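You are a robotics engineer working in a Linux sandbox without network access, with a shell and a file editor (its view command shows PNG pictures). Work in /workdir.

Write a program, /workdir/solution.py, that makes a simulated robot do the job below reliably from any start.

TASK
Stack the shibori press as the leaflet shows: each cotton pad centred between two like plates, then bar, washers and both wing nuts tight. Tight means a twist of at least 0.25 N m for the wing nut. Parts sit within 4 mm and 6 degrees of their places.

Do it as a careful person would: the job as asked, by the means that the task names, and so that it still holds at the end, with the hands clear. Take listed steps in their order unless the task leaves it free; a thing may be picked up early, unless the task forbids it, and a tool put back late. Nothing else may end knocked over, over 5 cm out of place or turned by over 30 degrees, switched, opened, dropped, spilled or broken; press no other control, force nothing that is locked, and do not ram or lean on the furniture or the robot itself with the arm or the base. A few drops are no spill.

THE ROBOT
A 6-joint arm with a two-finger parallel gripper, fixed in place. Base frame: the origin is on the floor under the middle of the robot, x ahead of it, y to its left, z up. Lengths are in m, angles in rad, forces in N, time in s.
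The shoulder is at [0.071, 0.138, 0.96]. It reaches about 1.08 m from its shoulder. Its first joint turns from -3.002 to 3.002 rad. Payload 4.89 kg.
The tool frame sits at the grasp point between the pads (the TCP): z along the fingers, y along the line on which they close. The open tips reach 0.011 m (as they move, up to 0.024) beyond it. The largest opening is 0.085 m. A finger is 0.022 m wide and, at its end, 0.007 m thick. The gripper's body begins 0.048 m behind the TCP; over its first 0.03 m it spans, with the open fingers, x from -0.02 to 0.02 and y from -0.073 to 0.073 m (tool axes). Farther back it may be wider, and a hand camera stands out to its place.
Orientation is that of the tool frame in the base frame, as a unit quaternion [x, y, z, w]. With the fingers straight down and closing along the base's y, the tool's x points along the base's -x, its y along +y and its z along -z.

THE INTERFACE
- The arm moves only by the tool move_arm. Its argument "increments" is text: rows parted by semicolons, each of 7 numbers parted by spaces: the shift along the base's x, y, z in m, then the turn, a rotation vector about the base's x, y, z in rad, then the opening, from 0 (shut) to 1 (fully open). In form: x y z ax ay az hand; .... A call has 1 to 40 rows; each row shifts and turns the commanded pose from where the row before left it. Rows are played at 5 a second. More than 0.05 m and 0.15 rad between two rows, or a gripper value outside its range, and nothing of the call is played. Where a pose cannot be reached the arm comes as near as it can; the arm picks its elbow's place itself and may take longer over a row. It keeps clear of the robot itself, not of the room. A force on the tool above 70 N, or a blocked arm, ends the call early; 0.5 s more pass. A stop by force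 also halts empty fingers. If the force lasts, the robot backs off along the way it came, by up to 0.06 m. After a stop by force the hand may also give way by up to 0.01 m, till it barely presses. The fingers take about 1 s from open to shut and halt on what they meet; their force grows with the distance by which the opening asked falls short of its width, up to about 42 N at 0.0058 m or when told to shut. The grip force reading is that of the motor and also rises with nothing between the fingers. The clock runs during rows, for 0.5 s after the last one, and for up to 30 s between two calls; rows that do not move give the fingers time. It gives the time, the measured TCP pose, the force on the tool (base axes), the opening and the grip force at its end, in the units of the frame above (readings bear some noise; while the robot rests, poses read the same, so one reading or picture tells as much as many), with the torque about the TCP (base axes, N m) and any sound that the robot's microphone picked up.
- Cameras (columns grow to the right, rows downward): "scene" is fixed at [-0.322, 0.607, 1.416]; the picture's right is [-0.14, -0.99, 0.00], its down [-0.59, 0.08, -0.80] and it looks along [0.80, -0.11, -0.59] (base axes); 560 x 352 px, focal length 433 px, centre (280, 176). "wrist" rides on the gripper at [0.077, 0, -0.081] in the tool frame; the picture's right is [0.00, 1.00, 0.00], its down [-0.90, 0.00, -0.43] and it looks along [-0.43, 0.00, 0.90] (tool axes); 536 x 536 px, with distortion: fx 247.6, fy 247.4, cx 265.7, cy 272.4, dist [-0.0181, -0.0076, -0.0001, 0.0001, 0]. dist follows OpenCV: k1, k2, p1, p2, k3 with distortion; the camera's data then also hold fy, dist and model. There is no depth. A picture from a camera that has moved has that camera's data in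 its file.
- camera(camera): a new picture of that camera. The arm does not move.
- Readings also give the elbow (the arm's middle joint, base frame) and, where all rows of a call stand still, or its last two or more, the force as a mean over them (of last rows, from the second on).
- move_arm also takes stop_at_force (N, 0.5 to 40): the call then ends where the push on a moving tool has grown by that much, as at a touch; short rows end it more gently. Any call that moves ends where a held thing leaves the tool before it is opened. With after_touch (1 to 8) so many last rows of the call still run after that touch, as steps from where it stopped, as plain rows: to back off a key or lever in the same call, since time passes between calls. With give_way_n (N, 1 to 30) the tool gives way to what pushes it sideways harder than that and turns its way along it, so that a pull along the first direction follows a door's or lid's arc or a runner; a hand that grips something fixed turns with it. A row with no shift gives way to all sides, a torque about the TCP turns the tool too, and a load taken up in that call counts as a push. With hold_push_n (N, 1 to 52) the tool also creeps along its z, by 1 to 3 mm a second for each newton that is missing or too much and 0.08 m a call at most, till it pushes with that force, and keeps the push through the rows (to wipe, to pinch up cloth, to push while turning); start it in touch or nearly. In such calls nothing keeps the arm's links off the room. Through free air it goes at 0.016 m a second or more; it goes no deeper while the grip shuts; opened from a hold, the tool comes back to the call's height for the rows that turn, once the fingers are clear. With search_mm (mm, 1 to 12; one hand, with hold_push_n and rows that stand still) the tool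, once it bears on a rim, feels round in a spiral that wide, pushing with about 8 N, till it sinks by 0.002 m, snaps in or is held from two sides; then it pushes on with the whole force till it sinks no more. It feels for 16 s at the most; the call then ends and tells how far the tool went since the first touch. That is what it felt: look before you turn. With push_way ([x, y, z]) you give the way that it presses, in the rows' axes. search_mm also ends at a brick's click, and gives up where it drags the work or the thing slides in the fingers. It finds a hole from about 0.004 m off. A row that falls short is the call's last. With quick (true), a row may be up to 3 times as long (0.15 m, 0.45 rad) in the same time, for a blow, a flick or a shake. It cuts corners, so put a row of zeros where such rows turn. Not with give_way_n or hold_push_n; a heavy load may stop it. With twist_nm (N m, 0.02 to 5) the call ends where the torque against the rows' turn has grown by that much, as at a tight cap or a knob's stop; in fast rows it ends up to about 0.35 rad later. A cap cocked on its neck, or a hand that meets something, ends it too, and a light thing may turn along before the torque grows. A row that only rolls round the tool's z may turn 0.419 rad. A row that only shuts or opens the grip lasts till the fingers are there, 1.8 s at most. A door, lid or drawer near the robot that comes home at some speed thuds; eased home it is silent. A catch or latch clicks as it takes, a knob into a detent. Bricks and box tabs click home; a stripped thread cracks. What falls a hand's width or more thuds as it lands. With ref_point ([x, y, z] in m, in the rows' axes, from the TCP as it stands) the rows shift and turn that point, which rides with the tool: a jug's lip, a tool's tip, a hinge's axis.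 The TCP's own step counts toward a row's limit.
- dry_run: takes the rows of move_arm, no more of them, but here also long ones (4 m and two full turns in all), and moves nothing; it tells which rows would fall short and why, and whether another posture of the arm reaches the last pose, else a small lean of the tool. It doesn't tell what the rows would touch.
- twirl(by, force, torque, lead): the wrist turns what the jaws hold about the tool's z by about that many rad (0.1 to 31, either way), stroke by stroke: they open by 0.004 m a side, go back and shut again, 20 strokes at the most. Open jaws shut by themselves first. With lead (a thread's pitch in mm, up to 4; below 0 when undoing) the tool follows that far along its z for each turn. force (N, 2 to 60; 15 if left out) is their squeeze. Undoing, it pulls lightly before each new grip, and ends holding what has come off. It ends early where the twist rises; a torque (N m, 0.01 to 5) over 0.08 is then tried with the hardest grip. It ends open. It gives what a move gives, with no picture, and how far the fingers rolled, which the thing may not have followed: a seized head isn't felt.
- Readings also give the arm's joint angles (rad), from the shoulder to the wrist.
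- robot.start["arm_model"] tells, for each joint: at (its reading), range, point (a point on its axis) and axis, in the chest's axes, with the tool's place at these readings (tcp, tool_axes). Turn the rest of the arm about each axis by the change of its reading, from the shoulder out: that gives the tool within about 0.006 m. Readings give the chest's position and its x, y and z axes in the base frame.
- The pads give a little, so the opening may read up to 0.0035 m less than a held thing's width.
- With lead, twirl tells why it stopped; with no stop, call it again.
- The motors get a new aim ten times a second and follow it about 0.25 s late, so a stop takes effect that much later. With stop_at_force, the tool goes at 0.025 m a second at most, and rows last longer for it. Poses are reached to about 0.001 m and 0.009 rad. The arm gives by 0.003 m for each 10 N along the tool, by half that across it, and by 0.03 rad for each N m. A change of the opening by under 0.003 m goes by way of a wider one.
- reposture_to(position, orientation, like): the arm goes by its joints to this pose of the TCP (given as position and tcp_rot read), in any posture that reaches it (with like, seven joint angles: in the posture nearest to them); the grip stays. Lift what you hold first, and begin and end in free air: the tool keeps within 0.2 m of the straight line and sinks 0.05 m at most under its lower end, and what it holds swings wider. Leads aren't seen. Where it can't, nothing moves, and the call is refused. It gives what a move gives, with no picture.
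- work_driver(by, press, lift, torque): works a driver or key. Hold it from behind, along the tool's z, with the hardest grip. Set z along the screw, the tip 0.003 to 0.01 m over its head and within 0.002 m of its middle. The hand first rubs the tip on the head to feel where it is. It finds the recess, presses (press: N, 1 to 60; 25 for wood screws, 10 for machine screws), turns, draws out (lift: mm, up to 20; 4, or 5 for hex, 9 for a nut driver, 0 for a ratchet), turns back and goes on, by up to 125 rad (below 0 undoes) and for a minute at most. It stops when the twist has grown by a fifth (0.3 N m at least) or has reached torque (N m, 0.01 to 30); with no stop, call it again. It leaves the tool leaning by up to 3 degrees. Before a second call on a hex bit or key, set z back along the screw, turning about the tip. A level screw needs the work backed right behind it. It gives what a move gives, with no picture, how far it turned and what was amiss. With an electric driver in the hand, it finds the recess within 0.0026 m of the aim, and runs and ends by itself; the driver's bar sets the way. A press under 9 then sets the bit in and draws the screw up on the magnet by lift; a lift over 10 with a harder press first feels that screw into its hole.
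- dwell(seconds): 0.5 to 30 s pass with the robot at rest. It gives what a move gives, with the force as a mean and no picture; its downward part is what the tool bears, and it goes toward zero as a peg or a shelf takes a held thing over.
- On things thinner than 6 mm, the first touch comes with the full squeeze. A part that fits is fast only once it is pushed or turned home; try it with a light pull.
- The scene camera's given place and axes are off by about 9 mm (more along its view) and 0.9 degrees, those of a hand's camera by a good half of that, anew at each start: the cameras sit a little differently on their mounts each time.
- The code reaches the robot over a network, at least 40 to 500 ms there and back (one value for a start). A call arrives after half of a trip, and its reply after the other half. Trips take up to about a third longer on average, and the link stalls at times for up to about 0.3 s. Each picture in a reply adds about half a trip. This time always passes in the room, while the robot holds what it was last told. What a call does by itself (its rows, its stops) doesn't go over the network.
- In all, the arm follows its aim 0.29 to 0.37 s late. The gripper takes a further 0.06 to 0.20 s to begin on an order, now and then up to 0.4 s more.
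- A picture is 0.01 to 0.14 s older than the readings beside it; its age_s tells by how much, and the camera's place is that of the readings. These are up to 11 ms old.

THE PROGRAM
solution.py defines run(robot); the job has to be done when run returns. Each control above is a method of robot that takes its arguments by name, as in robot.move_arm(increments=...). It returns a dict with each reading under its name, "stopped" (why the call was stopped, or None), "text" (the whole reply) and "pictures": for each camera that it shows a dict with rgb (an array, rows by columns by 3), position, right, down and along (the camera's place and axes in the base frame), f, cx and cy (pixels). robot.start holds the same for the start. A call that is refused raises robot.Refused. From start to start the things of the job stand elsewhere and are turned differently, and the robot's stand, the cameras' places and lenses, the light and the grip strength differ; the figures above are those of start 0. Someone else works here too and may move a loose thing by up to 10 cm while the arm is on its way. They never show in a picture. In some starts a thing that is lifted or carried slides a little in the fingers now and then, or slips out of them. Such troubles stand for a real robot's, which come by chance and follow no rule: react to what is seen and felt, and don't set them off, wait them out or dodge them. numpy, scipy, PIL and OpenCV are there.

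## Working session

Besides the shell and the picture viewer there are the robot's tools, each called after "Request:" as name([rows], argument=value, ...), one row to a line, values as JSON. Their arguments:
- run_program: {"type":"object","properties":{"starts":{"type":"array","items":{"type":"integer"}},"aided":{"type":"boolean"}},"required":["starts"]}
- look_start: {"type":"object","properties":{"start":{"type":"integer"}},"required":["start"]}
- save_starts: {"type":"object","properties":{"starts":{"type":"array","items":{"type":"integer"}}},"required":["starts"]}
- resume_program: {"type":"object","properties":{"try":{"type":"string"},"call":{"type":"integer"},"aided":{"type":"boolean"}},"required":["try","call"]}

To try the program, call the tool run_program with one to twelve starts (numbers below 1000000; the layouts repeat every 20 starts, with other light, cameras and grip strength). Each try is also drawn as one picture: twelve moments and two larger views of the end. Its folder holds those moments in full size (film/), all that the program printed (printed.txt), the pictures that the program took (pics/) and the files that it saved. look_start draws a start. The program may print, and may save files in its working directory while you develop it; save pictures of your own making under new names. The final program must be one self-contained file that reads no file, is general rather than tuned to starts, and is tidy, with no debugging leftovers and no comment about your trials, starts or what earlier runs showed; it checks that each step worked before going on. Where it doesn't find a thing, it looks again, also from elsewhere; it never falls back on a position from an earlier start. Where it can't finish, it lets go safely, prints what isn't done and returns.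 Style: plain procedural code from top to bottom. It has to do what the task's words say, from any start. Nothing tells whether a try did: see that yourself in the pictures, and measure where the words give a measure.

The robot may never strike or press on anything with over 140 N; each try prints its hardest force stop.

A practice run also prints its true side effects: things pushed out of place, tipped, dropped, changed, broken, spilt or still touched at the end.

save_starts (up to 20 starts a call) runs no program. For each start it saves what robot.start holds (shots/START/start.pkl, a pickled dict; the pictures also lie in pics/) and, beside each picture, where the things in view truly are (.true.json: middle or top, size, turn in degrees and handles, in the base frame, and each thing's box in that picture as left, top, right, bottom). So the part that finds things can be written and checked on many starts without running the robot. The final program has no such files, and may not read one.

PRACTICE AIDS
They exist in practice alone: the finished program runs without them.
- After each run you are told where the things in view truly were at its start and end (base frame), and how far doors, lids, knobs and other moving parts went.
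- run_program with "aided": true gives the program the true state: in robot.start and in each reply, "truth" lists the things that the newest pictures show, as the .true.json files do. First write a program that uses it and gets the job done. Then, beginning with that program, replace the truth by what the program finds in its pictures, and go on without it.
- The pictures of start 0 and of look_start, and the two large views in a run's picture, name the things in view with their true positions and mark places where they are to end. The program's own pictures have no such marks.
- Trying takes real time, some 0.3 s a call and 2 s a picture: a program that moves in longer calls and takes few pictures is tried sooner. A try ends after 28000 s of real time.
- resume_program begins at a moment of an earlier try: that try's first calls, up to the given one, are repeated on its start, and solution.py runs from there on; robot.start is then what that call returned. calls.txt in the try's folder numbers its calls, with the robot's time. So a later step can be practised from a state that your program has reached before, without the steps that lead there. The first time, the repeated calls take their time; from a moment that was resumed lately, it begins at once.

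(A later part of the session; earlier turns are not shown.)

```bash
cd /workdir; sed -n 1,520p dev/main.py
```

```text
"""Stacks the shibori press: plates and pads on the two rods, then bar, washers and wing nuts.

Every part is found and measured by fitting a model of its edges to the hand camera's pictures.
Lengths are in m, angles in rad. A thing's pose (p, R) is that of the middle of its underside.
"""
from functools import lru_cache
from itertools import product
from types import SimpleNamespace

import cv2
import numpy as np
from scipy import ndimage
from scipy.spatial import ConvexHull, cKDTree
from scipy.spatial.transform import Rotation

# The leaflet's order, from the bottom up: the part and its place along the press.
ROD = 0.07
ORDER = [('red', 0), ('pad', 0), ('red', 0), ('yellow', 0), ('pad', 0), ('yellow', 0),
         ('green', 0), ('pad', 0), ('green', 0), ('bar', 0),
         ('washer', -ROD), ('washer', ROD), ('nut', -ROD), ('nut', ROD)]
PLATES = ('red', 'yellow', 'green')
PLATE_LENGTH = 0.17        # as it looks from afar, with its thickness
REST_HEIGHT = 0.009        # of the rests that plates and washers are laid out on
BOARD_HEIGHT = 0.005       # over the table
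SLAB_HEIGHT = 0.022
ROD_HEIGHT = 0.15
THREAD_START = 0.014       # a nut slides this far down a rod before its thread takes
LEAD = 0.00125 / (2 * np.pi)   # of the thread, in m per rad
HUB = 0.016                # a wing nut's diameter without its wings
SNUG = 0.2                 # the twist that ends a nut's free run, in N m
STAGES = (0.07, 0.15, 0.5)     # the twists that the nuts are tightened to, one after the other
COMPLIANCE = 0.00015       # of the arm, sideways, in m per N
FULL_GAP = 0.0853
FINGER = 0.011             # half a finger's width
STEEP = 0.35               # a part that is tilted more is laid flat before it is stacked
CARRY_HEIGHT = 0.205       # of the tool over the bench

# How far a fit may shift (x, y, z) and turn (about x, y, z) a thing.
FLAT = [0.05, 0.05, 1e-5, 1e-5, 1e-5, 1.0]
LEVEL = [0.05, 0.05, 0.02, 1e-5, 1e-5, 1.0]
LOOSE = [0.05, 0.05, 0.02, 0.1, 0.1, 1.0]
FREE = [0.05, 0.05, 0.02, 0.6, 0.6, 1.0]

UP = np.array([0.0, 0.0, 1.0])
DOWN = np.diag([-1.0, 1.0, -1.0])

arm = SimpleNamespace()    # the robot, its last readings and what it holds
room = SimpleNamespace()   # what has been seen so far


# ---------------------------------------------------------------- geometry

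def turn(vector):
    return Rotation.from_rotvec(vector).as_matrix()


def rotvec(R):
    return Rotation.from_matrix(R).as_rotvec()


def wrap(angle, period=2 * np.pi):
    return (angle + period / 2) % period - period / 2


def heading(angle):
    return np.array([np.cos(angle), np.sin(angle), 0.0])


def yaw_of(R):
    return np.arctan2(R[1, 0] - R[0, 1], R[0, 0] + R[1, 1])


def tilt_of(R):
    return np.arccos(np.clip(R[2, 2], -1, 1))


def unit(v):
    return v / np.maximum(np.linalg.norm(v, axis=-1, keepdims=True), 1e-12)


def apart(a, b):
    """The level distance between two points."""
    return np.hypot(a[0] - b[0], a[1] - b[1])


def ring(radius, x=0.0, corners=32):
    a = (np.arange(corners) + 0.5) * 2 * np.pi / corners
    return np.stack([x + radius * np.cos(a), radius * np.sin(a)], 1)


def oblong(length, width, x=0.0):
    return np.array([[1, 1], [-1, 1], [-1, -1], [1, -1]]) * [length / 2, width / 2] + [x, 0]


def prism(outline, low, high):
    return np.array([[x, y, z] for z in (low, high) for x, y in outline])


def faces(corners):
    """The planes (normal, offset) that bound a convex solid."""
    return np.unique(ConvexHull(corners).equations.round(7) + 0.0, axis=0)


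def posed(planes, p, R):
    normals = planes[:, :3] @ R.T
    return np.c_[normals, planes[:, 3] - normals @ p]


def outside(planes, points):
    """About how far each point lies outside a convex solid."""
    return (points @ planes[:, :3].T + planes[:, 3]).max(1)


def hidden(planes, points, eye):
    """Which points a convex solid hides from the eye."""
    a = points @ planes[:, :3].T + planes[:, 3]
    b = planes[:, :3] @ eye + planes[:, 3]
    t = a / np.where(a == b, 1e-12, a - b)
    enter = np.where(a > 0, np.where(b > 0, 2.0, t), 0.0).max(1)
    leave = np.where((b > 0) & (a <= 0), t, 1.0).min(1)
    return enter < leave


# ---------------------------------------------------------------- the parts and the hand

def model(solids, holes, top, spacing=0.003, **facts):
    """Samples the edges of a part made of convex solids, with round holes in its top face."""
    planes = [faces(solid) for solid in solids]
    rows = []
    for k, corners in enumerate(solids):
        hull = ConvexHull(corners)
        for i, neighbours in enumerate(hull.neighbors):
            for j in neighbours[neighbours > i]:
                n1, n2 = hull.equations[[i, j], :3]
                a, b = corners[np.intersect1d(hull.simplices[i], hull.simplices[j])]
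                count = int(np.ceil(np.linalg.norm(b - a) / spacing)) if n1 @ n2 < 0.9999 else 0
                rows += [[*(a + (s + 0.5) / count * (b - a)), *unit(b - a), *n1, *n2, k] for s in range(count)]
    for x, radius in holes:
        for a in np.arange(16) * np.pi / 8:
            rows.append([*([x, 0, top] + radius * heading(a)), *heading(a + np.pi / 2), *UP, *-heading(a), -1])
    rows = np.array(rows)
    for k, solid in enumerate(planes):
        rows = rows[np.isin(rows[:, 12], (k, -1)) | (outside(solid, rows[:, :3]) > 1e-4)]
    return SimpleNamespace(solids=solids, planes=planes, holes=holes, top=top, points=rows[:, :3],
                           tangents=rows[:, 3:6], normals=rows[:, 6:12].reshape(-1, 2, 3), owner=rows[:, 12],
                           small=np.abs(rows[:, :2]).max() < 0.03, **facts)


def plate(middle, **facts):
    solids = [prism(oblong(0.1657, 0.0217), 0.0004, 0.008), prism(middle, 0.0004, 0.008)]
    return model(solids, [(-ROD, 0.005), (ROD, 0.005)], 0.008, height=0.008, tips=0.001, enough=0.5, **facts)


# The solids follow the edges as they are seen, just inside the parts' bevels.
# colour: ranges of log(red / green), log(blue / green) and log(brightness), all against the board's grey.
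# width, yaws, tips: the grip's opening, its turns against the part, the fingertips' height on the part.
# enough: the share of its edges that must show in the pictures.
WING = [(0.006, 0.0012), (0.013, 0.0045), (0.019, 0.0125), (0.0182, 0.02), (0.0114, 0.02), (0.006, 0.0105)]
WINGS = [np.array([[side * x, y, z] for x, z in WING for y in (-0.002, 0.002)]) for side in (-1, 1)]
RODS = [prism(ring(0.0038, x, 16), 0.0214, 0.1494) for x in (-ROD, ROD)]
KINDS = {
    'red': plate(np.array([[0.0447, 0], [0, 0.0288], [-0.0447, 0], [0, -0.0288]]), name='red diamond plate',
                 colour=((0.25, 2), (-0.3, 0.5), (-3, 0.5)), width=0.0488, yaws=(0.572, -0.572)),
    'yellow': plate(ring(0.0279, corners=48), name='yellow round plate',
                    colour=((-0.25, 0.25), (-3, -0.3), (-0.5, 2)), width=0.056, yaws=(0,)),
    'green': plate(oblong(0.0517, 0.0517), name='green square plate',
                   colour=((-2, -0.2), (-2, -0.03), (-1.2, 1)), width=0.052, yaws=(0,)),
    'pad': model([prism(oblong(0.0993, 0.0553), 0, 0.0137)], [], 0.0137, name='cotton pad', height=0.014,
                 colour=((-0.2, 0.04), (-0.02, 0.25), (0.14, 2)), width=0.056, yaws=(0,), tips=0.002, enough=0.55),
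    'bar': model([prism(oblong(0.1796, 0.0356), 0, 0.014)], [(-ROD, 0.005), (ROD, 0.005)], 0.014, name='bar',
                 height=0.014, colour=((0.09, 0.35), (-0.5, -0.11), (-0.8, 0.5)), width=0.036, yaws=(0,),
                 tips=0.002, enough=0.55),
    'washer': model([prism(ring(0.012), 0.0004, 0.003)], [(0, 0.0043)], 0.003, name='washer', height=0.003,
                    colour=((-0.2, 0.08), (-0.1, 0.3), (-0.9, 2)), width=0.024, yaws=np.arange(6) * np.pi / 6,
                    tips=-0.0005, enough=0.45),
    'nut': model([prism(ring(0.008, corners=24), 0, 0.01)] + WINGS, [(0, 0.0041)], 0.01, 0.0015, name='wing nut',
                 height=0.02, colour=((-0.08, 0.45), (-2, -0.25), (-1.6, 0.8)), width=0.039, yaws=(np.pi / 2,),
                 tips=0.0105, enough=0.45),
    'base': model([prism(oblong(0.1992, 0.1092), 0, 0.0214)] + RODS, [], 0.0214, 0.004, name='press base',
                  colour=((-0.2, 0.06), (-0.03, 0.3), (-0.9, 2)), enough=0.35),
    'rods': model(RODS, [], 0.0214, enough=0.4),
    'rests': model([prism(oblong(0.006, 0.05, x), 0, REST_HEIGHT) for x in (-0.054, 0.054)], [], REST_HEIGHT),
    'leaflet': model([np.array([[x, y, z] for x in (-0.26, 0.26) for y, z in ((0.19, 0), (0.36, 0.25), (0.4, 0))])],
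                     [], 0.25, 0.03),
}
ALIKE = {'pad': ('base',), 'nut': ('yellow', 'bar'), 'yellow': ('nut',)}   # other things of about the same colour


def thing(kind, p, R):
    return SimpleNamespace(kind=kind, p=np.array(p, float), R=R, support=0.0)


def swung(item, pivot, vector):
    Q = turn(vector)
    return thing(item.kind, pivot + Q @ (item.p - pivot), Q @ item.R)


def solids_of(item):
    return [posed(planes, item.p, item.R) for planes in KINDS[item.kind].planes]


def points_of(item):
    return item.p + KINDS[item.kind].points @ item.R.T


def tip_reach(gap):
    """How far the fingertips reach beyond the tool's point; they swing on arcs."""
    return 0.011 + 0.05715 * (np.sqrt(1 - (gap / 0.1143 - 0.11) ** 2) - 0.772)


def hand_corners(gap):
    """The wrist, the camera, the box opposite it, the gripper's neck and body, and both fingers with their links."""
    tip, g, knuckles = tip_reach(gap), gap / 2, 0.062 + 0.14 * gap
    solids = [prism(oblong(0.09, 0.09), -0.3, -0.12), prism(oblong(0.038, 0.036, 0.08), -0.2, -0.078),
              prism(oblong(0.032, 0.032, -0.044), -0.2, -0.083),
              np.vstack([prism(oblong(0.078, 0.09), -0.12, -0.098), prism(oblong(0.04, 0.11), -0.08, -0.075)]),
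              prism(oblong(0.04, 2 * knuckles), -0.075, -0.055)]
    finger = [(g, tip + 0.001), (g + 0.009, tip + 0.001), (g + 0.018, tip - 0.045), (g, tip - 0.045)]
    link = [(g, tip - 0.04), (g + 0.02, tip - 0.035), (g + 0.036, tip - 0.062), (knuckles, -0.07), (0, -0.07)]
    for outline, half in ((finger, 0.0125), (link, 0.021)):
        solids += [np.array([[x, side * y, z] for x in (-half, half) for y, z in outline]) for side in (-1, 1)]
    return solids


@lru_cache
def hand_faces(gap):
    return [faces(solid) for solid in hand_corners(gap)]


def hand_solids(gap, p, R):
    return [posed(planes, p, R) for planes in hand_faces(round(gap, 3))]


def surroundings():
    return [room.press, room.leaflet] + room.stack + room.loose + room.rests


def clearance(gap, p, R, things):
    """How far the hand in that pose stays from the things."""
    points, corners = np.vstack([points_of(other) for other in things]), p + np.vstack(hand_corners(gap)) @ R.T
    return min([outside(planes, points).min() for planes in hand_solids(gap, p, R)]
               + [outside(planes, corners).min() for other in things for planes in solids_of(other)])


# ---------------------------------------------------------------- moving

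def note(reading):
    arm.reading = reading
    arm.p = np.array(reading['position'])
    arm.R = Rotation.from_quat(reading['tcp_rot']).as_matrix()


def measure_arm(start):
    """Takes from the arm's model the lengths that bound its reach."""
    links = start['arm_model']
    points, across, along = np.array(links['point']), np.array(links['axis'][1]), np.array(links['tool_axes'][2])
    to_tool = np.array(links['tcp']) - points[5]
    arm.pivot = np.array(start['chest position']) + points[0]
    arm.stretch = sum(np.linalg.norm(np.cross(points[b] - points[a], across)) for a, b in ((1, 3), (3, 4))) - 0.004
    arm.side = (points[5] - points[0]) @ across
    arm.hand = to_tool @ along
    arm.knuckle = np.linalg.norm(np.cross(to_tool, along))


def hand(yaw, lean=0.0):
    """The tool pointing down, with its camera looking towards yaw."""
    return turn(yaw * UP) @ turn([0, -lean, 0]) @ DOWN


def bearing(p):
    """The hand's yaw at which the wrist joint is in the middle of its range."""
    d = p - arm.pivot
    return np.arctan2(d[1], d[0]) - np.arcsin(min(1.0, arm.side / np.hypot(d[0], d[1])))


def wrist_turn(p, R):
    return wrap(yaw_of(R @ DOWN) - bearing(p))


def reachable(p, R):
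    d = p - arm.hand * R[:, 2] - arm.pivot
    out = np.sqrt(max(d[0] ** 2 + d[1] ** 2 - arm.side ** 2, 0)) - arm.knuckle
    return np.hypot(out, d[2]) < arm.stretch


def within_reach(p, R):
    p = np.array(p, float)
    inward = unit((arm.pivot - p) * [1, 1, 0])
    while not reachable(p, R) and apart(p, arm.pivot) > 0.3:
        p += 0.004 * inward
    return p


def play(steps, rest=0, **options):
    """Plays shifts and turns, then rests; False if something stopped the arm."""
    rows = [[*step, arm.gap / FULL_GAP] for step in [*steps] + [[0] * 6] * rest]
    for first in range(0, len(rows), 40):
        text = '; '.join(' '.join('%.6f' % value for value in row) for row in rows[first:first + 40])
        note(arm.robot.move_arm(increments=text, **options))
        if arm.reading['stopped']:
            return False
    return True


def move(*poses, step=0.04, rest=1, **options):
    """Goes through the poses in straight lines, turning the way that keeps the wrist in its range."""
    p, R, steps = arm.p, arm.R, []
    for end, end_R in poses:
        begin = p
        yaws = [bearing(q) + wrist_turn(q, Q) for q, Q in ((p, R), (end, end_R))]
        leans = [rotvec(turn(-yaw * UP) @ Q @ DOWN) for yaw, Q in zip(yaws, (R, end_R))]
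        swing = np.hypot(yaws[1] - yaws[0], np.linalg.norm(leans[1] - leans[0]))
        count = int(max(1, np.ceil(max(np.linalg.norm(end - begin) / step, swing / 0.135))))
        for s in np.arange(1, count + 1) / count:
            q = begin + s * (end - begin)
            Q = turn(np.interp(s, (0, 1), yaws) * UP) @ turn(leans[0] + s * (leans[1] - leans[0])) @ DOWN
            steps.append([*(q - p), *rotvec(Q @ R.T)])
            p, R = q, Q
    return play(steps, rest, **options)


def overhead(p, R):
    """The pose over p in which the hand, and what it holds, pass over the rods."""
    hanging = -(points_of(arm.held) @ R[2]).min() if arm.held else 0.0
    height = room.level + max(CARRY_HEIGHT, ROD_HEIGHT + hanging + 0.02)
    return within_reach([p[0], p[1], max(p[2], height)], R), R


def travel(p, R):
    """Goes up, across and, feeling its way, down to the pose; False if it did not get there."""
    p = within_reach(p, R)
    above = overhead(p, R)
    if not move(overhead(arm.p, arm.R), above, rest=2):
        return False
    if above[0][2] > p[2] + 0.001:
        move((p, R), step=0.005, rest=2, stop_at_force=8)
    return np.linalg.norm(arm.p - p) < 0.01


def settle(p, R, lever=0.02, tolerance=0.0005):
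    """Trims the pose until points within lever of the tool are on their marks."""
    for _ in range(5):
        shift, swing = p - arm.p, rotvec(R @ arm.R.T)
        if np.hypot(*shift[:2]) + lever * abs(swing[2]) < tolerance and abs(shift[2]) < 0.0008:
            return
        if np.linalg.norm(shift) > 0.01 or np.linalg.norm(swing) > 0.1:
            return
        play([0.6 * np.r_[shift, swing]], rest=1)


def lower(height, step, force):
    """Goes straight down to that height; True if the tool met something on the way."""
    drop = arm.p[2] - height
    count = int(np.ceil(drop / step))
    return count > 0 and not play([[0, 0, -drop / count, 0, 0, 0]] * count, stop_at_force=force)


def fingers(gap):
    arm.gap = min(gap, FULL_GAP)
    play([], rest=3)


def gripping(kind):
    return -0.005 < arm.reading['finger_gap'] - KINDS[kind].width < 0.003


def held_part():
    return thing(arm.held.kind, arm.p + arm.R @ arm.held.p, arm.R @ arm.held.R)


def let_go():
    """Opens a little, draws back and rises until the fingers are over the rods."""
    if arm.gap == 0:
        fingers(arm.reading['finger_gap'] + 0.012)
    arm.held = None
    top = room.level + CARRY_HEIGHT
    if arm.p[2] < top:
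        move((arm.p - min(0.03, top - arm.p[2]) * arm.R[:, 2], arm.R), step=0.008, rest=0)
        move(overhead(arm.p, arm.R), step=0.02)


# ---------------------------------------------------------------- pictures

def look(camera='wrist'):
    """A new picture, with what is needed to project into it."""
    reply = arm.robot.camera(camera=camera)
    picture = reply['pictures'][camera]
    return view_of(picture, camera == 'wrist')


def view_of(picture, on_hand):
    view = SimpleNamespace(
        image=cv2.GaussianBlur(picture['rgb'].astype(np.float32), (0, 0), 0.6), on_hand=on_hand,
        eye=np.array(picture['position']), axes=np.array([picture[k] for k in ('right', 'down', 'along')]).T,
        f=np.array([picture['f'], picture.get('fy', picture['f'])]), middle=np.array([picture['cx'], picture['cy']]),
        dist=picture.get('dist', np.zeros(5)), screens=[], held=None)
    view.grey = np.median(view.image, (0, 1))
    if on_hand:
        view.screens = hand_solids(arm.reading['finger_gap'], arm.p, arm.R)[4:]
        if arm.held:
            view.held = held_part()
        uv, seen = in_sight(view, bench_grid(room.centre, (0.37, 0.13), 0.01))
        view.grey = np.median(sample(view, uv)[seen], 0) if seen.sum() > 30 else room.grey
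    return view


def camera_of(view):
    """The camera's place and axes, corrected for how it really sits on the hand."""
    if not view.on_hand:
        return view.eye, view.axes
    return view.eye + view.axes @ room.mount[:3], view.axes @ turn(room.mount[3:])


def pixels(view, points):
    eye, axes = camera_of(view)
    d = (points - eye) @ axes
    x, y = [d[..., k] / np.maximum(d[..., 2], 1e-3) for k in (0, 1)]
    k1, k2, p1, p2, k3 = view.dist
    r2 = np.minimum(x * x + y * y, 3.0)
    gain = 1 + r2 * (k1 + r2 * (k2 + r2 * k3))
    return np.stack([x * gain + 2 * p1 * x * y + p2 * (r2 + 2 * x * x),
                     y * gain + 2 * p2 * x * y + p1 * (r2 + 2 * y * y)], -1) * view.f + view.middle


def sample(view, uv):
    uv = uv.astype(np.float32)
    return cv2.remap(view.image, uv[..., 0], uv[..., 1], cv2.INTER_CUBIC, borderMode=cv2.BORDER_REPLICATE)


def in_sight(view, points, item=None, others=()):
    """The pixels of points (of the item), and which of them neither the hand nor other things hide."""
    eye, _ = camera_of(view)
    uv = pixels(view, points)
    seen = (uv >= 6).all(-1) & (uv < np.array(view.image.shape[1::-1]) - 7).all(-1)
    lifted = points + 0.002 * unit(eye - points)
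    things = [other for other in (view.held, *others) if other and other is not item]
    for planes in view.screens + [planes for other in things for planes in solids_of(other)]:
        seen[seen] = ~hidden(planes - [0, 0, 0, 0.0005], lifted[seen], eye)
    return uv, seen


def bench_grid(centre, half, cell):
    along, across = np.meshgrid(*[np.arange(-h, h, cell) for h in half])
    return centre + along[..., None] * heading(room.yaw) + across[..., None] * heading(room.yaw + np.pi / 2)


def likeness(kind, view, rgb):
    """From 0 to 1: how well colours suit that kind of part in redness, blueness and brightness."""
    tint = np.log((room.grey if view.on_hand else view.grey) + 10)
    r, g, b = np.moveaxis(np.log(np.maximum(rgb, 0) + 10) - tint, -1, 0)
    features = (r - g, b - g, g + tint[1] - np.log(view.grey[1] + 10))
    return np.array([np.clip(0.5 + np.minimum(x - low, high - x) / soft, 0, 1)
                     for x, (low, high), soft in zip(features, KINDS[kind].colour, (0.06, 0.06, 0.15))])


# ---------------------------------------------------------------- fitting models to pictures

def visible_edges(view, item, others):
    """Points and directions of the item's outlines and creases that this view should show."""
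    m = KINDS[item.kind]
    eye = (camera_of(view)[0] - item.p) @ item.R
    to_eye = unit(eye - m.points)
    facing = np.einsum('nij,nj->ni', m.normals, to_eye)
    front = facing > 0
    sharp = (m.normals[:, 0] * m.normals[:, 1]).sum(1) < 0.5
    keep = front.any(1) & (sharp | ~front.all(1)) & ((m.owner >= 0) | front[:, 0])
    for k, planes in enumerate(m.planes):
        keep &= ~((np.maximum(m.owner, 0) != k) & hidden(planes, m.points + 0.0003 * to_eye, eye))
    # The lower edge of a side that is only a pixel or two wide merges with its upper edge.
    narrow = facing.max(1) * m.top * view.f[0] / np.linalg.norm(eye - m.points, axis=1) < 3
    keep &= ~(narrow & (m.normals[:, :, 2].min(1) < -0.99))
    points = item.p + m.points[keep] @ item.R.T
    seen = in_sight(view, points, item, others)[1]
    return points[seen], m.tangents[keep][seen] @ item.R.T


def edge_offsets(view, points, tangents, reach):
    """Looks across each expected edge: its pixels per m of shift, the offset found, and a weight."""
    uv = pixels(view, points)
    slope = np.stack([pixels(view, points + 1e-4 * axis) - uv for axis in np.eye(3)], 1) / 1e-4
    along = unit(np.einsum('nk,nkj->nj', tangents, slope))
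    across = along[:, ::-1] * [1, -1]
    steps = np.arange(-reach - 1, reach + 1.01, 0.25)
    strips = [sample(view, (uv + k * along)[:, None] + steps[:, None] * across[:, None]) for k in (-1, 0, 1)]
    mean = sum(strips) / 3
    rise = np.linalg.norm(mean[:, 4:] - mean[:, :-4], axis=2)
    sideways = np.linalg.norm(strips[2] - strips[0], axis=2)[:, 3:-3] / 2
    a, b, c = rise[:, :-2], rise[:, 1:-1], rise[:, 2:]
    offset = steps[3:-3] + 0.125 * (a - c) / np.minimum(a - 2 * b + c, -1e-6)
    peak = (b >= a) & (b > c) & (b > 1.2 * sideways)
    offset = np.where(peak, offset, 0)
    strength = peak * b / (mean.mean((1, 2))[:, None] + 30)
    merit = strength ** 2.5 / (strength ** 2 + 0.04 ** 2) * np.exp(-0.5 * (offset / (0.6 * reach)) ** 2)
    best = np.arange(len(points)), merit.argmax(1)
    return np.einsum('nkj,nj->nk', slope, across), offset[best], strength[best] ** 2 / (strength[best] ** 2 + 0.06 ** 2)


def fit(items, views, slack, others=(), calibrate=False, reaches=(9, 7, 5, 3, 2, 2)):
    """Moves the items (and the camera on its mount) until their edges lie on those in the views."""
    n = 6 * len(items)
    prior = np.r_[np.tile(slack, len(items)), [0.01] * 3 + [0.02] * 3 if calibrate else [1e-7] * 6] ** -2.0
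    moved = np.zeros(n + 6)
    for reach in reaches:
        found = []
        for i, item in enumerate(items):
            item.support = 0.0
            for view in views:
                points, tangents = visible_edges(view, item, others)
                if len(points) < 12:
                    continue
                eye, axes = camera_of(view)
                slope, offset, weight = edge_offsets(view, points, tangents, reach)
                rows = np.zeros((len(points), n + 6))
                rows[:, 6 * i:6 * i + 6] = np.c_[slope, np.cross(points - item.p, slope)]
                rows[:, n:] = -np.c_[slope @ axes, np.cross(points - eye, slope) @ axes]
                found.append((rows, offset, weight, np.full(len(points), i)))
        if not found:
            return
        rows, offset, weight, whose = map(np.concatenate, zip(*found))
        step = np.zeros(n + 6)
```

```bash
cd /workdir; sed -n 520,1030p dev/main.py
```

```text
        step = np.zeros(n + 6)
        for scale in reach * np.array([0.6, 0.4, 0.25, 0.2]):
            trust = weight / (1 + ((offset - rows @ step) / scale) ** 2) ** 2
            step = np.linalg.solve(rows.T @ (trust[:, None] * rows) + np.diag(prior),
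                                   rows.T @ (trust * offset) - prior * moved)
        moved += step
        room.mount = room.mount + step[n:]
        agreement = weight * np.exp(-0.5 * ((offset - rows @ step) / 0.7) ** 2)
        for i, item in enumerate(items):
            item.p = item.p + step[6 * i:6 * i + 3]
            item.R = turn(step[6 * i + 3:6 * i + 6]) @ item.R
            item.support = agreement[whose == i].sum() / max((whose == i).sum(), 60)


def measure(item, views, heights, others):
    """The item fitted to the views: lying level at one of the heights, unless another pose suits it clearly better."""
    free = thing(item.kind, item.p, item.R)
    fit([free], views, LOOSE, others)
    eye, _ = camera_of(views[0])
    best = free
    for height in heights:
        start = min(item, free, key=lambda guess: abs(guess.p[2] - height))
        if abs(start.p[2] - height) < 0.008 and tilt_of(start.R) < STEEP:
            p = eye + (start.p - eye) * (height - eye[2]) / (start.p[2] - eye[2])
            flat = thing(item.kind, p, turn(yaw_of(start.R) * UP))
            fit([flat], views, FLAT, others)
            if flat.support > best.support * (0.8 if best is free else 1):
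                best = flat
    return best


def on_a_rod(item):
    """Whether a rod would pass through the item where it has no hole."""
    for x in (-ROD, ROD) if room.press and item.kind != 'base' else ():
        rod = room.press.p + room.press.R @ [x, 0, 0]
        point = np.r_[rod[:2], item.p[2] + KINDS[item.kind].top / 2]
        holes = [item.p + item.R @ [hole, 0, 0] for hole, _ in KINDS[item.kind].holes]
        inside = any(outside(planes, point[None])[0] < 0 for planes in solids_of(item))
        if inside and point[2] < rod[2] + ROD_HEIGHT and all(apart(hole, rod) > 0.006 for hole in holes):
            return True
    return False


def confirmed(item, views, others=()):
    """Whether the fitted item shows enough of its edges and its own colour, and could lie there."""
    m = KINDS[item.kind]
    if item.support < m.enough or item.kind in ('base', 'rods'):
        return item.support >= m.enough
    rim = m.points[(m.owner >= 0) & (np.abs(m.points[:, 2] - m.top) < 1e-4)]
    face = item.p + np.vstack([rim * [k, k, 1] for k in (0.75, 0.5, 0.25)[:1 if m.small else 3]]) @ item.R.T
    shares = []
    for view in views:
        uv, seen = in_sight(view, face, item, others)
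        shares += list(likeness(item.kind, view, sample(view, uv[None])[0])[:2].prod(0)[seen])
    return len(shares) > 0 and np.mean(shares) > 0.4 and not on_a_rod(item)


def edge_field(image):
    """The edges' doubled direction, which is the same from dark to light and back, and their energy."""
    gx, gy = [cv2.Sobel(image, cv2.CV_32F, *d, scale=1 / 8).reshape(*image.shape[:2], -1) for d in ((1, 0), (0, 1))]
    return np.dstack([(gx * gx - gy * gy).sum(2), (2 * gx * gy).sum(2)]), (gx * gx + gy * gy).sum(2)[..., None]


def stencil(kind, yaw, cell):
    """The part from above: its edge field, and its face against its surroundings."""
    m = KINDS[kind]
    n = int(np.linalg.norm(m.points[:, :2], axis=1).max() / cell) + 5
    fine = np.zeros((8 * n + 4, 8 * n + 4), np.float32)
    shapes = [(solid, 1) for solid in m.solids] + [(prism(ring(r, x), 0, 0), 0) for x, r in m.holes]
    for corners, value in shapes:
        outline = np.round((corners @ turn(yaw * UP).T)[:, :2] / cell * 4 + 4 * n + 1.5).astype(np.int32)
        cv2.fillConvexPoly(fine, cv2.convexHull(outline), value)
    face = cv2.resize(fine, (2 * n + 1, 2 * n + 1), interpolation=cv2.INTER_AREA)
    field, energy = edge_field(cv2.GaussianBlur(face, (0, 0), 0.8))
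    size = np.sqrt(energy) + 1e-6
    border = cv2.dilate(face, np.ones((7, 7))) - face
    contrast = 0 if kind in ('washer', 'base') else 0.4
    return np.dstack([field / size / size.sum(), 0.7 * face / face.sum() - contrast * border / border.sum()])


def search(kind, views, centre, half, count, others=()):
    """The likeliest poses of a part lying level with centre, from the views merged into one map."""
    m = KINDS[kind]
    cell = 0.0012 if m.small else 0.0025
    grid = bench_grid(centre + m.top * UP, half, cell)
    total, weights = np.zeros(grid.shape), np.full((*grid.shape[:2], 1), 1e-3)
    for view in views:
        uv, seen = in_sight(view, grid, None, others)
        rgb = sample(view, uv)
        field, energy = edge_field(np.log(np.maximum(rgb, 0) + 30))
        ray = camera_of(view)[0] - grid
        weight = cv2.erode(seen.astype(np.float32), np.ones((3, 3))) * (0.3 * ray[..., 2] / (ray * ray).sum(2)) ** 3
        total += weight[..., None] * np.dstack([field / (energy + 0.02 ** 2), likeness(kind, view, rgb).prod(0)])
        weights += weight[..., None]
    n = len(stencil(kind, 0, cell)) // 2
    merged = np.pad(total / weights, ((n, n), (n, n), (0, 0))).astype(np.float32)
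    yaws = np.linspace(0, np.pi, {'washer': 1, 'nut': 18}.get(kind, 48), endpoint=False)
    scores = np.array([cv2.matchTemplate(merged, stencil(kind, yaw, cell).astype(np.float32), cv2.TM_CCORR)
                       for yaw in yaws])
    best, found = scores.max(0), []
    for _ in range(count):
        at = np.unravel_index(best.argmax(), best.shape)
        yaw = room.yaw + yaws[scores[:, at[0], at[1]].argmax()]
        found.append(thing(kind, grid[at] - m.top * UP, turn(yaw * UP)))
        best[np.linalg.norm(grid - grid[at], axis=2) < (0.015 if m.small else 0.035)] = -1
    return found


def candidates(goal, view, reach, others, guesses=()):
    """Fits of a part at or near where it should be, the best first; lying as expected counts in a fit's favour."""
    guesses = [goal, *guesses] + search(goal.kind, [view], goal.p, (reach, reach), 2)
    found = [measure(guess, [view], [goal.p[2]], others) for guess in guesses]
    found.sort(key=lambda item: -item.support - (0.15 if KINDS[item.kind].small else 0.05) * in_place(item, goal))
    for item in found:
        item.support += 0.15 * in_place(item, goal)
    return found


def in_place(item, goal):
    swing = 0 if KINDS[item.kind].small else wrap(yaw_of(item.R) - yaw_of(goal.R), np.pi)
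    lean = np.arccos(min(1.0, item.R[:, 2] @ goal.R[:, 2]))
    return (apart(item.p, goal.p) < 0.0025 and abs(item.p[2] - goal.p[2]) < 0.0035 and abs(swing) < 0.05
            and lean < (0.25 if KINDS[item.kind].small else 0.07))


def detect(kind, views, count, levels, slack):
    """Up to count loose parts of that kind on the bench, the best seen first."""
    others = [room.press] + room.stack if room.press and kind != 'base' else room.stack
    guesses = [guess for level in levels
               for guess in search(kind, views, room.centre + level * UP, (0.55, 0.3), count + 1)]
    for guess in guesses:
        fit([guess], views, slack, others, reaches=(6, 4, 3, 2, 2))
    found = []
    for guess in sorted(guesses, key=lambda item: -item.support):
        known = [item for item in found + room.stack if item.kind == kind]
        if all(np.linalg.norm(guess.p - item.p) > 0.012 for item in known) and confirmed(guess, views, others):
            found.append(guess)
    return found[:count]


# ---------------------------------------------------------------- finding things

def view_from(target, height, yaw, lean=0.0, ahead=0.04):
    """A picture of the target with the camera that high over the bench."""
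    R = hand(yaw, lean)
    eye = np.array([target[0], target[1], room.level + height]) - (ahead + height * np.tan(lean)) * heading(yaw)
    travel(eye - R @ arm.eye, R)
    return look()


def frame_bench(points):
    """Lays the bench's middle and long direction through the plates; its left is room.yaw + pi."""
    along = np.linalg.svd(points[:, :2] - points[:, :2].mean(0))[2][0]
    room.yaw = bearing(points.mean(0)) - np.pi / 2
    room.yaw += wrap(np.arctan2(along[1], along[0]) - room.yaw, np.pi)
    axes = turn(room.yaw * UP)
    room.level = np.median(points[:, 2]) - REST_HEIGHT
    room.centre = axes @ ((points @ axes).min(0) + (points @ axes).max(0)) / 2
    room.centre[2] = room.level


def plates_from_afar(view):
    """Rough places of the plates in the scene picture; their length tells how far away they are."""
    blobs = []
    for kind in PLATES:
        count, labels = cv2.connectedComponents((likeness(kind, view, view.image).prod(0) > 0.5).astype(np.uint8))
        areas = np.bincount(labels.ravel())
        for label in sorted(range(1, count), key=lambda k: -areas[k])[:2]:
            uv = np.argwhere(labels == label)[:, ::-1]
            rays = np.c_[(uv - view.middle) / view.f, np.ones(len(uv))] @ view.axes.T
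            rays /= -rays[:, 2:]
            width, length = sorted(cv2.minAreaRect(rays[:, :2].astype(np.float32))[1])
            if len(uv) > 120 and 1.8 * width < length < 4 * width:
                blobs.append((rays.mean(0), PLATE_LENGTH / length))
    drop = np.median([own for _, own in blobs]) if blobs else 0
    return np.array([view.eye + drop * ray for ray, own in blobs if abs(own - drop) < 0.2 * drop])


def find_bench():
    """Finds the plates in the scene picture, swinging the arm aside if it hides them."""
    for swing in (0.0, 0.4, -0.8, 1.2):
        if swing:
            aside = turn(swing * UP)
            move((arm.pivot + aside @ (arm.p - arm.pivot), aside @ arm.R))
        points = plates_from_afar(look('scene'))
        if len(points) >= 3 and np.ptp(points, axis=0).max() > 0.25:
            frame_bench(points - KINDS['red'].top * UP)
            return
    raise RuntimeError('the plates are not in sight')


def calibrate():
    """Looks at the plates from many sides to learn how the camera sits on the hand; returns the views."""
    out = room.yaw + np.pi / 2
    for swing in (0.0, 0.5, -0.5):
        views = [view_from(room.centre, 0.42, out + swing)]
        room.grey = views[0].grey
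        plates = [item for kind in PLATES for item in detect(kind, views, 2, [REST_HEIGHT], LEVEL)]
        if len(plates) >= 5:
            break
    else:
        raise RuntimeError('the plates are not in sight')
    frame_bench(np.array([item.p for item in plates]))
    out = room.yaw + np.pi / 2
    for along, swing, lean in ((-0.25, 0, 0), (-0.23, 0.6, 0), (-0.23, 1.4, 0), (-0.22, -1.4, 0.35), (0, 0, -0.3),
                               (0.25, 0, 0), (0.23, -1.4, 0), (0.22, 1.4, 0.35)):
        views.append(view_from(room.centre + along * heading(room.yaw), 0.3 - 0.05 * lean, out + swing, lean))
        fit(plates, views, LEVEL, calibrate=True, reaches=(12, 9, 6, 4, 2))
    frame_bench(np.array([item.p for item in plates]))
    plates = [item for kind in PLATES for item in detect(kind, views, 2, [REST_HEIGHT], LEVEL)]
    if len(plates) < 4:
        raise RuntimeError('the hand camera could not be calibrated')
    fit(plates, views, LEVEL, calibrate=True, reaches=(3, 2, 2))
    frame_bench(np.array([item.p for item in plates]))
    return views


def sweep(round_number):
    """New pictures of the whole bench, from other places in each round."""
    out = room.yaw + np.pi / 2
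    swing = (0.0, 0.9, -0.9)[round_number % 3]
    views = []
    for across, height, yaw, order in ((-0.05, 0.3, out + swing, 1), (0.08, 0.34, out - 0.5 - swing, -1)):
        for along in (-0.32, 0.0, 0.32)[::order]:
            target = room.centre + along * heading(room.yaw) + across * heading(out)
            views.append(view_from(target, height, yaw))
    return views


def moved_along(items, press):
    """Where things on the base lie if the base has moved to that pose."""
    swing = press.R @ room.press.R.T if items else None
    return [thing(item.kind, press.p + swing @ (item.p - room.press.p), swing @ item.R) for item in items]


def measure_press(press, views, riders):
    """The base fitted to close views, by its slab and then by its rods; None if they do not show it."""
    yaw = yaw_of(room.press.R) if room.press else room.yaw
    press.R = turn((yaw + wrap(yaw_of(press.R) - yaw, np.pi)) * UP)
    fit([press], views, FLAT, moved_along(riders, press), reaches=(8, 5, 3, 2))
    rods = thing('rods', press.p, press.R)
    fit([rods], views, FLAT, moved_along(riders, press), reaches=(3, 2, 2))
    return thing('base', rods.p, rods.R) if confirmed(press, views) and confirmed(rods, views) else None


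def find_press(views, riders):
    """Finds the base in the views, or in new ones, and measures it from three sides; the riders move with it."""
    for round_number in range(4):
        guesses = detect('base', views, 1, [0.0], FLAT)
        if room.press:
            guesses.append(thing('base', room.press.p, room.press.R))
        for guess in guesses:
            side = bearing(guess.p) + wrap(yaw_of(guess.R) + np.pi / 2 - bearing(guess.p), np.pi)
            close = [view_from(guess.p, 0.285, side + swing, ahead=0.07) for swing in (-1.0, 0.0, 1.0)]
            press = measure_press(guess, close, riders)
            if press:
                for item, moved in zip(riders, moved_along(riders, press)):
                    item.p, item.R = moved.p, moved.R
                room.press = press
                return
        views = sweep(round_number)
    raise RuntimeError('the press base was not found')


def press_unmoved(view, riders):
    """Whether the base's long and short edges, as far as the view shows them, are where they were measured."""
    points, tangents = visible_edges(view, room.press, riders)
    slab = (np.abs(tangents[:, 2]) < 0.5) & (points[:, 2] < room.level + SLAB_HEIGHT)
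    if not slab.any():
        return True
    slope, offset, weight = edge_offsets(view, points[slab], tangents[slab], 5)
    agreement = weight * (np.abs(offset) < 0.002 * np.linalg.norm(slope[:, :2], axis=1))
    long = np.abs(tangents[slab] @ room.press.R[:, 0]) > 0.7
    return all(agreement[side].mean() > 0.4 for side in (long, ~long) if side.sum() >= 10)


def still_to_do():
    return [kind for kind, _ in ORDER[len(room.stack):]]


def take_stock(views):
    """Finds the parts as they are laid out, and from them the rests and the leaflet's stand."""
    for kind in dict.fromkeys(still_to_do()):
        level = REST_HEIGHT if kind in PLATES + ('washer',) else 0.0
        room.loose += detect(kind, views, still_to_do().count(kind), [level], FLAT)
    room.loose.sort(key=lambda item: apart(item.p, room.press.p))
    room.rests = [thing('rests', item.p - REST_HEIGHT * UP, item.R) for item in room.loose if item.kind in PLATES]
    room.leaflet = thing('leaflet', room.centre, turn(room.yaw * UP))


def resting_heights():
    """Where a part can lie level: on the table, the board, the rests, the base or the stack."""
    return [room.level + height for height in (-BOARD_HEIGHT, 0, REST_HEIGHT, SLAB_HEIGHT)] + [
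        place_of(len(room.stack)).p[2]]


def lumps(kind, views, centre, half, cell):
    """The lumps of space, biggest first, that have the kind's colour from every side and are no known thing."""
    centre = np.r_[centre[:2], room.level]
    grid = bench_grid(centre, half, cell)[:, :, None] + np.arange(0, 0.16, cell)[:, None] * UP
    known = [room.press, room.leaflet] + room.stack + room.loose
    # A pixel is marked 2 if it has the colour, 0 if not, and 1 if it glares or shows a known thing of that colour.
    marks = []
    for view in views:
        eye, axes = camera_of(view)
        glare = (kind != 'pad') & (view.image.min(2) > 1.1 * view.grey.max())
        mark = np.maximum(2 * (likeness(kind, view, view.image).prod(0) > 0.5), glare).astype(np.uint8)
        mark = cv2.dilate(mark, np.ones((3, 3)))
        for other in known:
            if other.kind in (kind, *ALIKE.get(kind, ())) and (other.p - eye) @ axes[:, 2] > 0.12:
                for solid in KINDS[other.kind].solids:
                    outline = cv2.convexHull(pixels(view, other.p + solid @ other.R.T).astype(np.int32))
                    cv2.polylines(cv2.fillConvexPoly(mark, outline, 1), [outline], True, 1, 7)
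        u, v = np.moveaxis(np.clip(pixels(view, grid) + 0.5, 0, np.array(mark.shape[::-1]) - 1).astype(int), -1, 0)
        marks.append(mark[v, u])
    leaflet = solids_of(room.leaflet)[0]
    likely = (np.array(marks) == 2).sum(0) >= 2
    likely[likely] = outside(leaflet, grid[likely]) > 0.015
    votes, points = np.zeros(likely.shape), grid[likely]
    for view, mark in zip(views, marks):
        # The leaflet's drawings have all the colours, so what is seen in front of them does not count.
        drawn = hidden(leaflet, view.eye + 3 * (points - view.eye), view.eye)
        vote = np.array([-2, 0, 1])[np.minimum(mark[likely], 2 - drawn)]
        votes[likely] += vote * in_sight(view, points, None, known)[1]
    labels, _ = ndimage.label(votes >= 2, np.ones((3, 3, 3)))
    sizes = np.bincount(labels.ravel())[1:]
    return [grid[labels == 1 + k] for k in np.argsort(-sizes)[:3] if sizes[k] * cell ** 3 > 5e-7]


def tumbled(kind, points):
    """Poses of a part that fills those points, rolled any way."""
    if kind == 'nut':
        directions, rolls = [heading(a) for a in np.arange(12) * np.pi / 6], (0.6, 1.57, 2.1, 2.8)
    else:
        directions = np.linalg.svd(points - points.mean(0), full_matrices=False)[2][:1]
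        rolls = np.arange(-1.4, 1.6, 0.35)
    poses = []
    for along, roll in product(directions, rolls):
        across = unit(np.cross(UP, along))
        R = np.array([along, across, np.cross(along, across)]).T @ turn([roll, 0, 0])
        poses.append(thing(kind, points.mean(0) - 0.45 * KINDS[kind].height * R[:, 2], R))
    return poses


def identify(kind, views, spot, hints):
    """A part of that kind, not known yet, that the views show lying any way up near the spot; or None."""
    known = [room.press] + room.stack + room.loose
    guesses = list(hints)
    for height in resting_heights()[1:]:
        guesses += search(kind, views, np.r_[spot[:2], height], (0.14, 0.14), 2, known)
    for points in lumps(kind, views, spot, (0.14, 0.14), 0.003)[:2] if kind != 'washer' else ():
        guesses += tumbled(kind, points)
    for guess in guesses:
        fit([guess], views, FREE, known)
    # A part that leans is often matched along one edge only, so it is also tried rolled about its edges.
    m, best = KINDS[kind], []
    for guess in sorted(guesses, key=lambda item: -item.support):
        if guess.support < 0.7 and not m.small and all(apart(guess.p, other.p) > 0.01 for other in best):
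            best.append(guess)
    for guess, side, roll in product(best[:3], (-1, 1), (-1.2, -0.8, -0.4, 0.4, 0.8, 1.2)):
        guesses.append(swung(guess, guess.p + guess.R @ [0, side * m.width / 2, m.top], roll * guess.R[:, 0]))
        fit(guesses[-1:], views, FREE, known)
    for guess in sorted(guesses, key=lambda item: -item.support)[:6]:
        item = measure(guess, views, resting_heights(), known)
        if confirmed(item, views, known) and is_new(item):
            return item
    return None


def views_around(spot, round_number):
    """Pictures of a spot from above and from three sides, a little different in each round."""
    arm.gap = FULL_GAP
    out = room.yaw + np.pi / 2 + (0.0, 0.25, -0.25)[round_number % 3]
    return [view_from(spot, 0.29, out + swing, ahead=ahead)
            for swing, ahead in ((0, 0.0), (1.3, 0.17), (0, 0.17), (-1.3, 0.17))]


def examine(kind, spot, hints, round_number):
    """Looks around a spot, again if a tilted part lies well off it, and notes the part that it finds."""
    for _ in range(2):
        item = identify(kind, views_around(spot, round_number), spot, hints)
        if not item or tilt_of(item.R) < STEEP or apart(item.p, spot) < 0.06:
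            break
        spot, hints = item.p, [item]
    if item:
        room.loose = [item] + [other for other in room.loose if not overlaps(item, other)]


def overlaps(item, other, depth=0.0035):
    return any(outside(planes, points_of(item)).min() < -depth for planes in solids_of(other))


def is_new(item):
    """Whether the item is none of the known parts and has room to lie there; seen well, it may oust a loose part."""
    twins = [other for other in room.stack + room.loose if other.kind == item.kind and apart(item.p, other.p) < 0.012]
    in_the_way = [room.press] + room.stack + (room.loose if item.support < 0.7 else [])
    return (points_of(item)[:, 2].min() > room.level - BOARD_HEIGHT - 0.004
            and all(item.p[2] > twin.p[2] + 0.0075 for twin in twins)
            and not any(overlaps(item, other) for other in in_the_way))


def find_again(kind, round_number):
    """Looks the bench over for a part of that kind that has moved or fallen, and notes what else has moved."""
    arm.gap = FULL_GAP
    views = sweep(round_number)
    if not press_unmoved(views[1], room.stack):
        find_press(views, room.stack)
    seen = [item for sort in dict.fromkeys(still_to_do())
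            for item in detect(sort, views, still_to_do().count(sort), [0.0, REST_HEIGHT], LOOSE)]
    room.loose = [old for old in room.loose if tilt_of(old.R) > STEEP
                  or any(item.kind == old.kind and apart(item.p, old.p) < 0.006 for item in seen)]
    strays = [item for item in seen if is_new(item)]
    room.loose += [item for item in strays if item.kind != kind]
    strays = [item for item in strays if item.kind == kind]
    coloured = lumps(kind, views, room.centre, (0.55, 0.3), 0.006) if kind != 'washer' else []
    examined = []
    for spot in [item.p for item in strays] + [points.mean(0) for points in coloured] + [room.press.p]:
        if missing(kind) and all(apart(spot, other) > 0.06 for other in examined):
            examined.append(spot)
            examine(kind, spot, [item for item in strays if apart(item.p, spot) < 0.1], round_number)


def missing(kind):
    return sum(item.kind == kind for item in room.loose) < still_to_do().count(kind)


# ---------------------------------------------------------------- picking up

def floor_under(item):
    """The height of the board, or of the table if the item has left the board."""
    on_board = points_of(item)[:, 2].min() > room.level - BOARD_HEIGHT / 2
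    return room.level if on_board else room.level - BOARD_HEIGHT


def grip_pose(item):
    """The square grip on the item that is in reach, keeps clearest of other things and turns the wrist least."""
    m = KINDS[item.kind]
    level = turn(yaw_of(item.R) * UP) if tilt_of(item.R) < (0.15 if m.small else 0.03) else item.R
    # Low on the rods, a pad is held off its middle so that the camera stays clear of them.
    shift = 0.02 if item.kind == 'pad' and len(room.stack) == 1 else 0.0
    dodges = ((0, 0), (-0.006, 0), (0.006, 0)) if m.small else ((0, 0), (0, -0.1), (0, 0.1))
    options = []
    for yaw, half, (aside, lean) in product(m.yaws, (0, np.pi), dodges):
        R = level @ hand(yaw + half) @ turn([lean, 0, 0])
        sag = FINGER * abs(R[2, 0]) + (m.width / 2 + 0.012) * abs(R[2, 1])
        tips = max(m.tips, floor_under(item) + 0.0007 + sag - item.p[2])
        p = item.p + tips * level[:, 2] - tip_reach(m.width) * R[:, 2] + (shift + aside) * R[:, 0]
        wrist = abs(wrist_turn(p, R))
        if wrist > 2.6:
            continue
        if apart(p, arm.p) < 0.03:
            wrist += 2 * np.linalg.norm(rotvec(R @ arm.R.T))
        for spare in (0.014, 0.008):
            room_left = clearance(m.width + spare, p + 0.002 * UP, R, surroundings())
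            cost = wrist + 1000 * max(0.003 - room_left, 0) + 300 * (abs(aside) + tips - spare) + 12 * abs(lean)
            options.append((cost + 100 * (not reachable(p, R)), p, R, m.width + spare))
    return min(options, key=lambda option: option[0])[1:]


def remeasure(item, views):
    """The item as the views show it, or None. Its height is only put in question if it seems to have moved."""
    others = [room.press] + room.stack + room.loose
    known = min(resting_heights(), key=lambda height: abs(height - item.p[2]))
    if abs(known - item.p[2]) < 0.001 and tilt_of(item.R) < 0.001:
        seen = thing(item.kind, item.p, item.R)
        fit([seen], views, FLAT, others, reaches=(5, 3, 2, 2))
        if apart(seen.p, item.p) < 0.002 and confirmed(seen, views, others):
            return seen
    seen = measure(item, views, {room.level, room.level + REST_HEIGHT, known}, others)
    return seen if confirmed(seen, views, others) else None


def sight(item):
    """Goes just over the item and measures it there, or from higher up if it does not show well; None if it is gone."""
    for attempt in range(3):
        p, R, arm.gap = grip_pose(item)
        above = p - max(0.03, KINDS[item.kind].height + 0.015) * R[:, 2]
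        if attempt and apart(above, arm.p) < 0.006 and np.linalg.norm(rotvec(R @ arm.R.T)) < 0.15:
            break
        travel(above, R)
        seen = remeasure(item, [look()])
        if not seen:
            arm.gap, yaw = FULL_GAP, bearing(item.p)
            return remeasure(item, [view_from(item.p, 0.29, yaw + swing, ahead=ahead)
                                    for swing, ahead in ((-0.8, 0.0), (0.8, 0.1))])
        item = seen
    return item


def lift(item):
    """Raises what has just been gripped, feeling its way until it is free of the press; False if it is stuck."""
    clear = overhead(arm.p, arm.R)[0][2] if apart(item.p, room.press.p) < 0.13 else arm.p[2] + 0.02
    return move((np.r_[arm.p[:2], clear], arm.R), step=0.005, rest=0, stop_at_force=10)


def pick(item):
    """Checks the item, grips it squarely and lifts it; False if it is not there or not held."""
    m, item = KINDS[item.kind], sight(item)
    if not item:
        return False
    p, R, arm.gap = grip_pose(item)
    ready = p - (m.height - m.tips + 0.004) * R[:, 2]
    if apart(ready, arm.p) > 0.02 or np.linalg.norm(rotvec(R @ arm.R.T)) > 0.2:
        travel(ready, R)
    else:
        move((ready, R), step=0.005, stop_at_force=8)
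    settle(ready, R, tolerance=0.0008)
    move((p, R), step=0.003, stop_at_force=6)
    if np.linalg.norm(arm.p - p) > 0.003:
        return False
    settle(p, R, tolerance=0.001)
```

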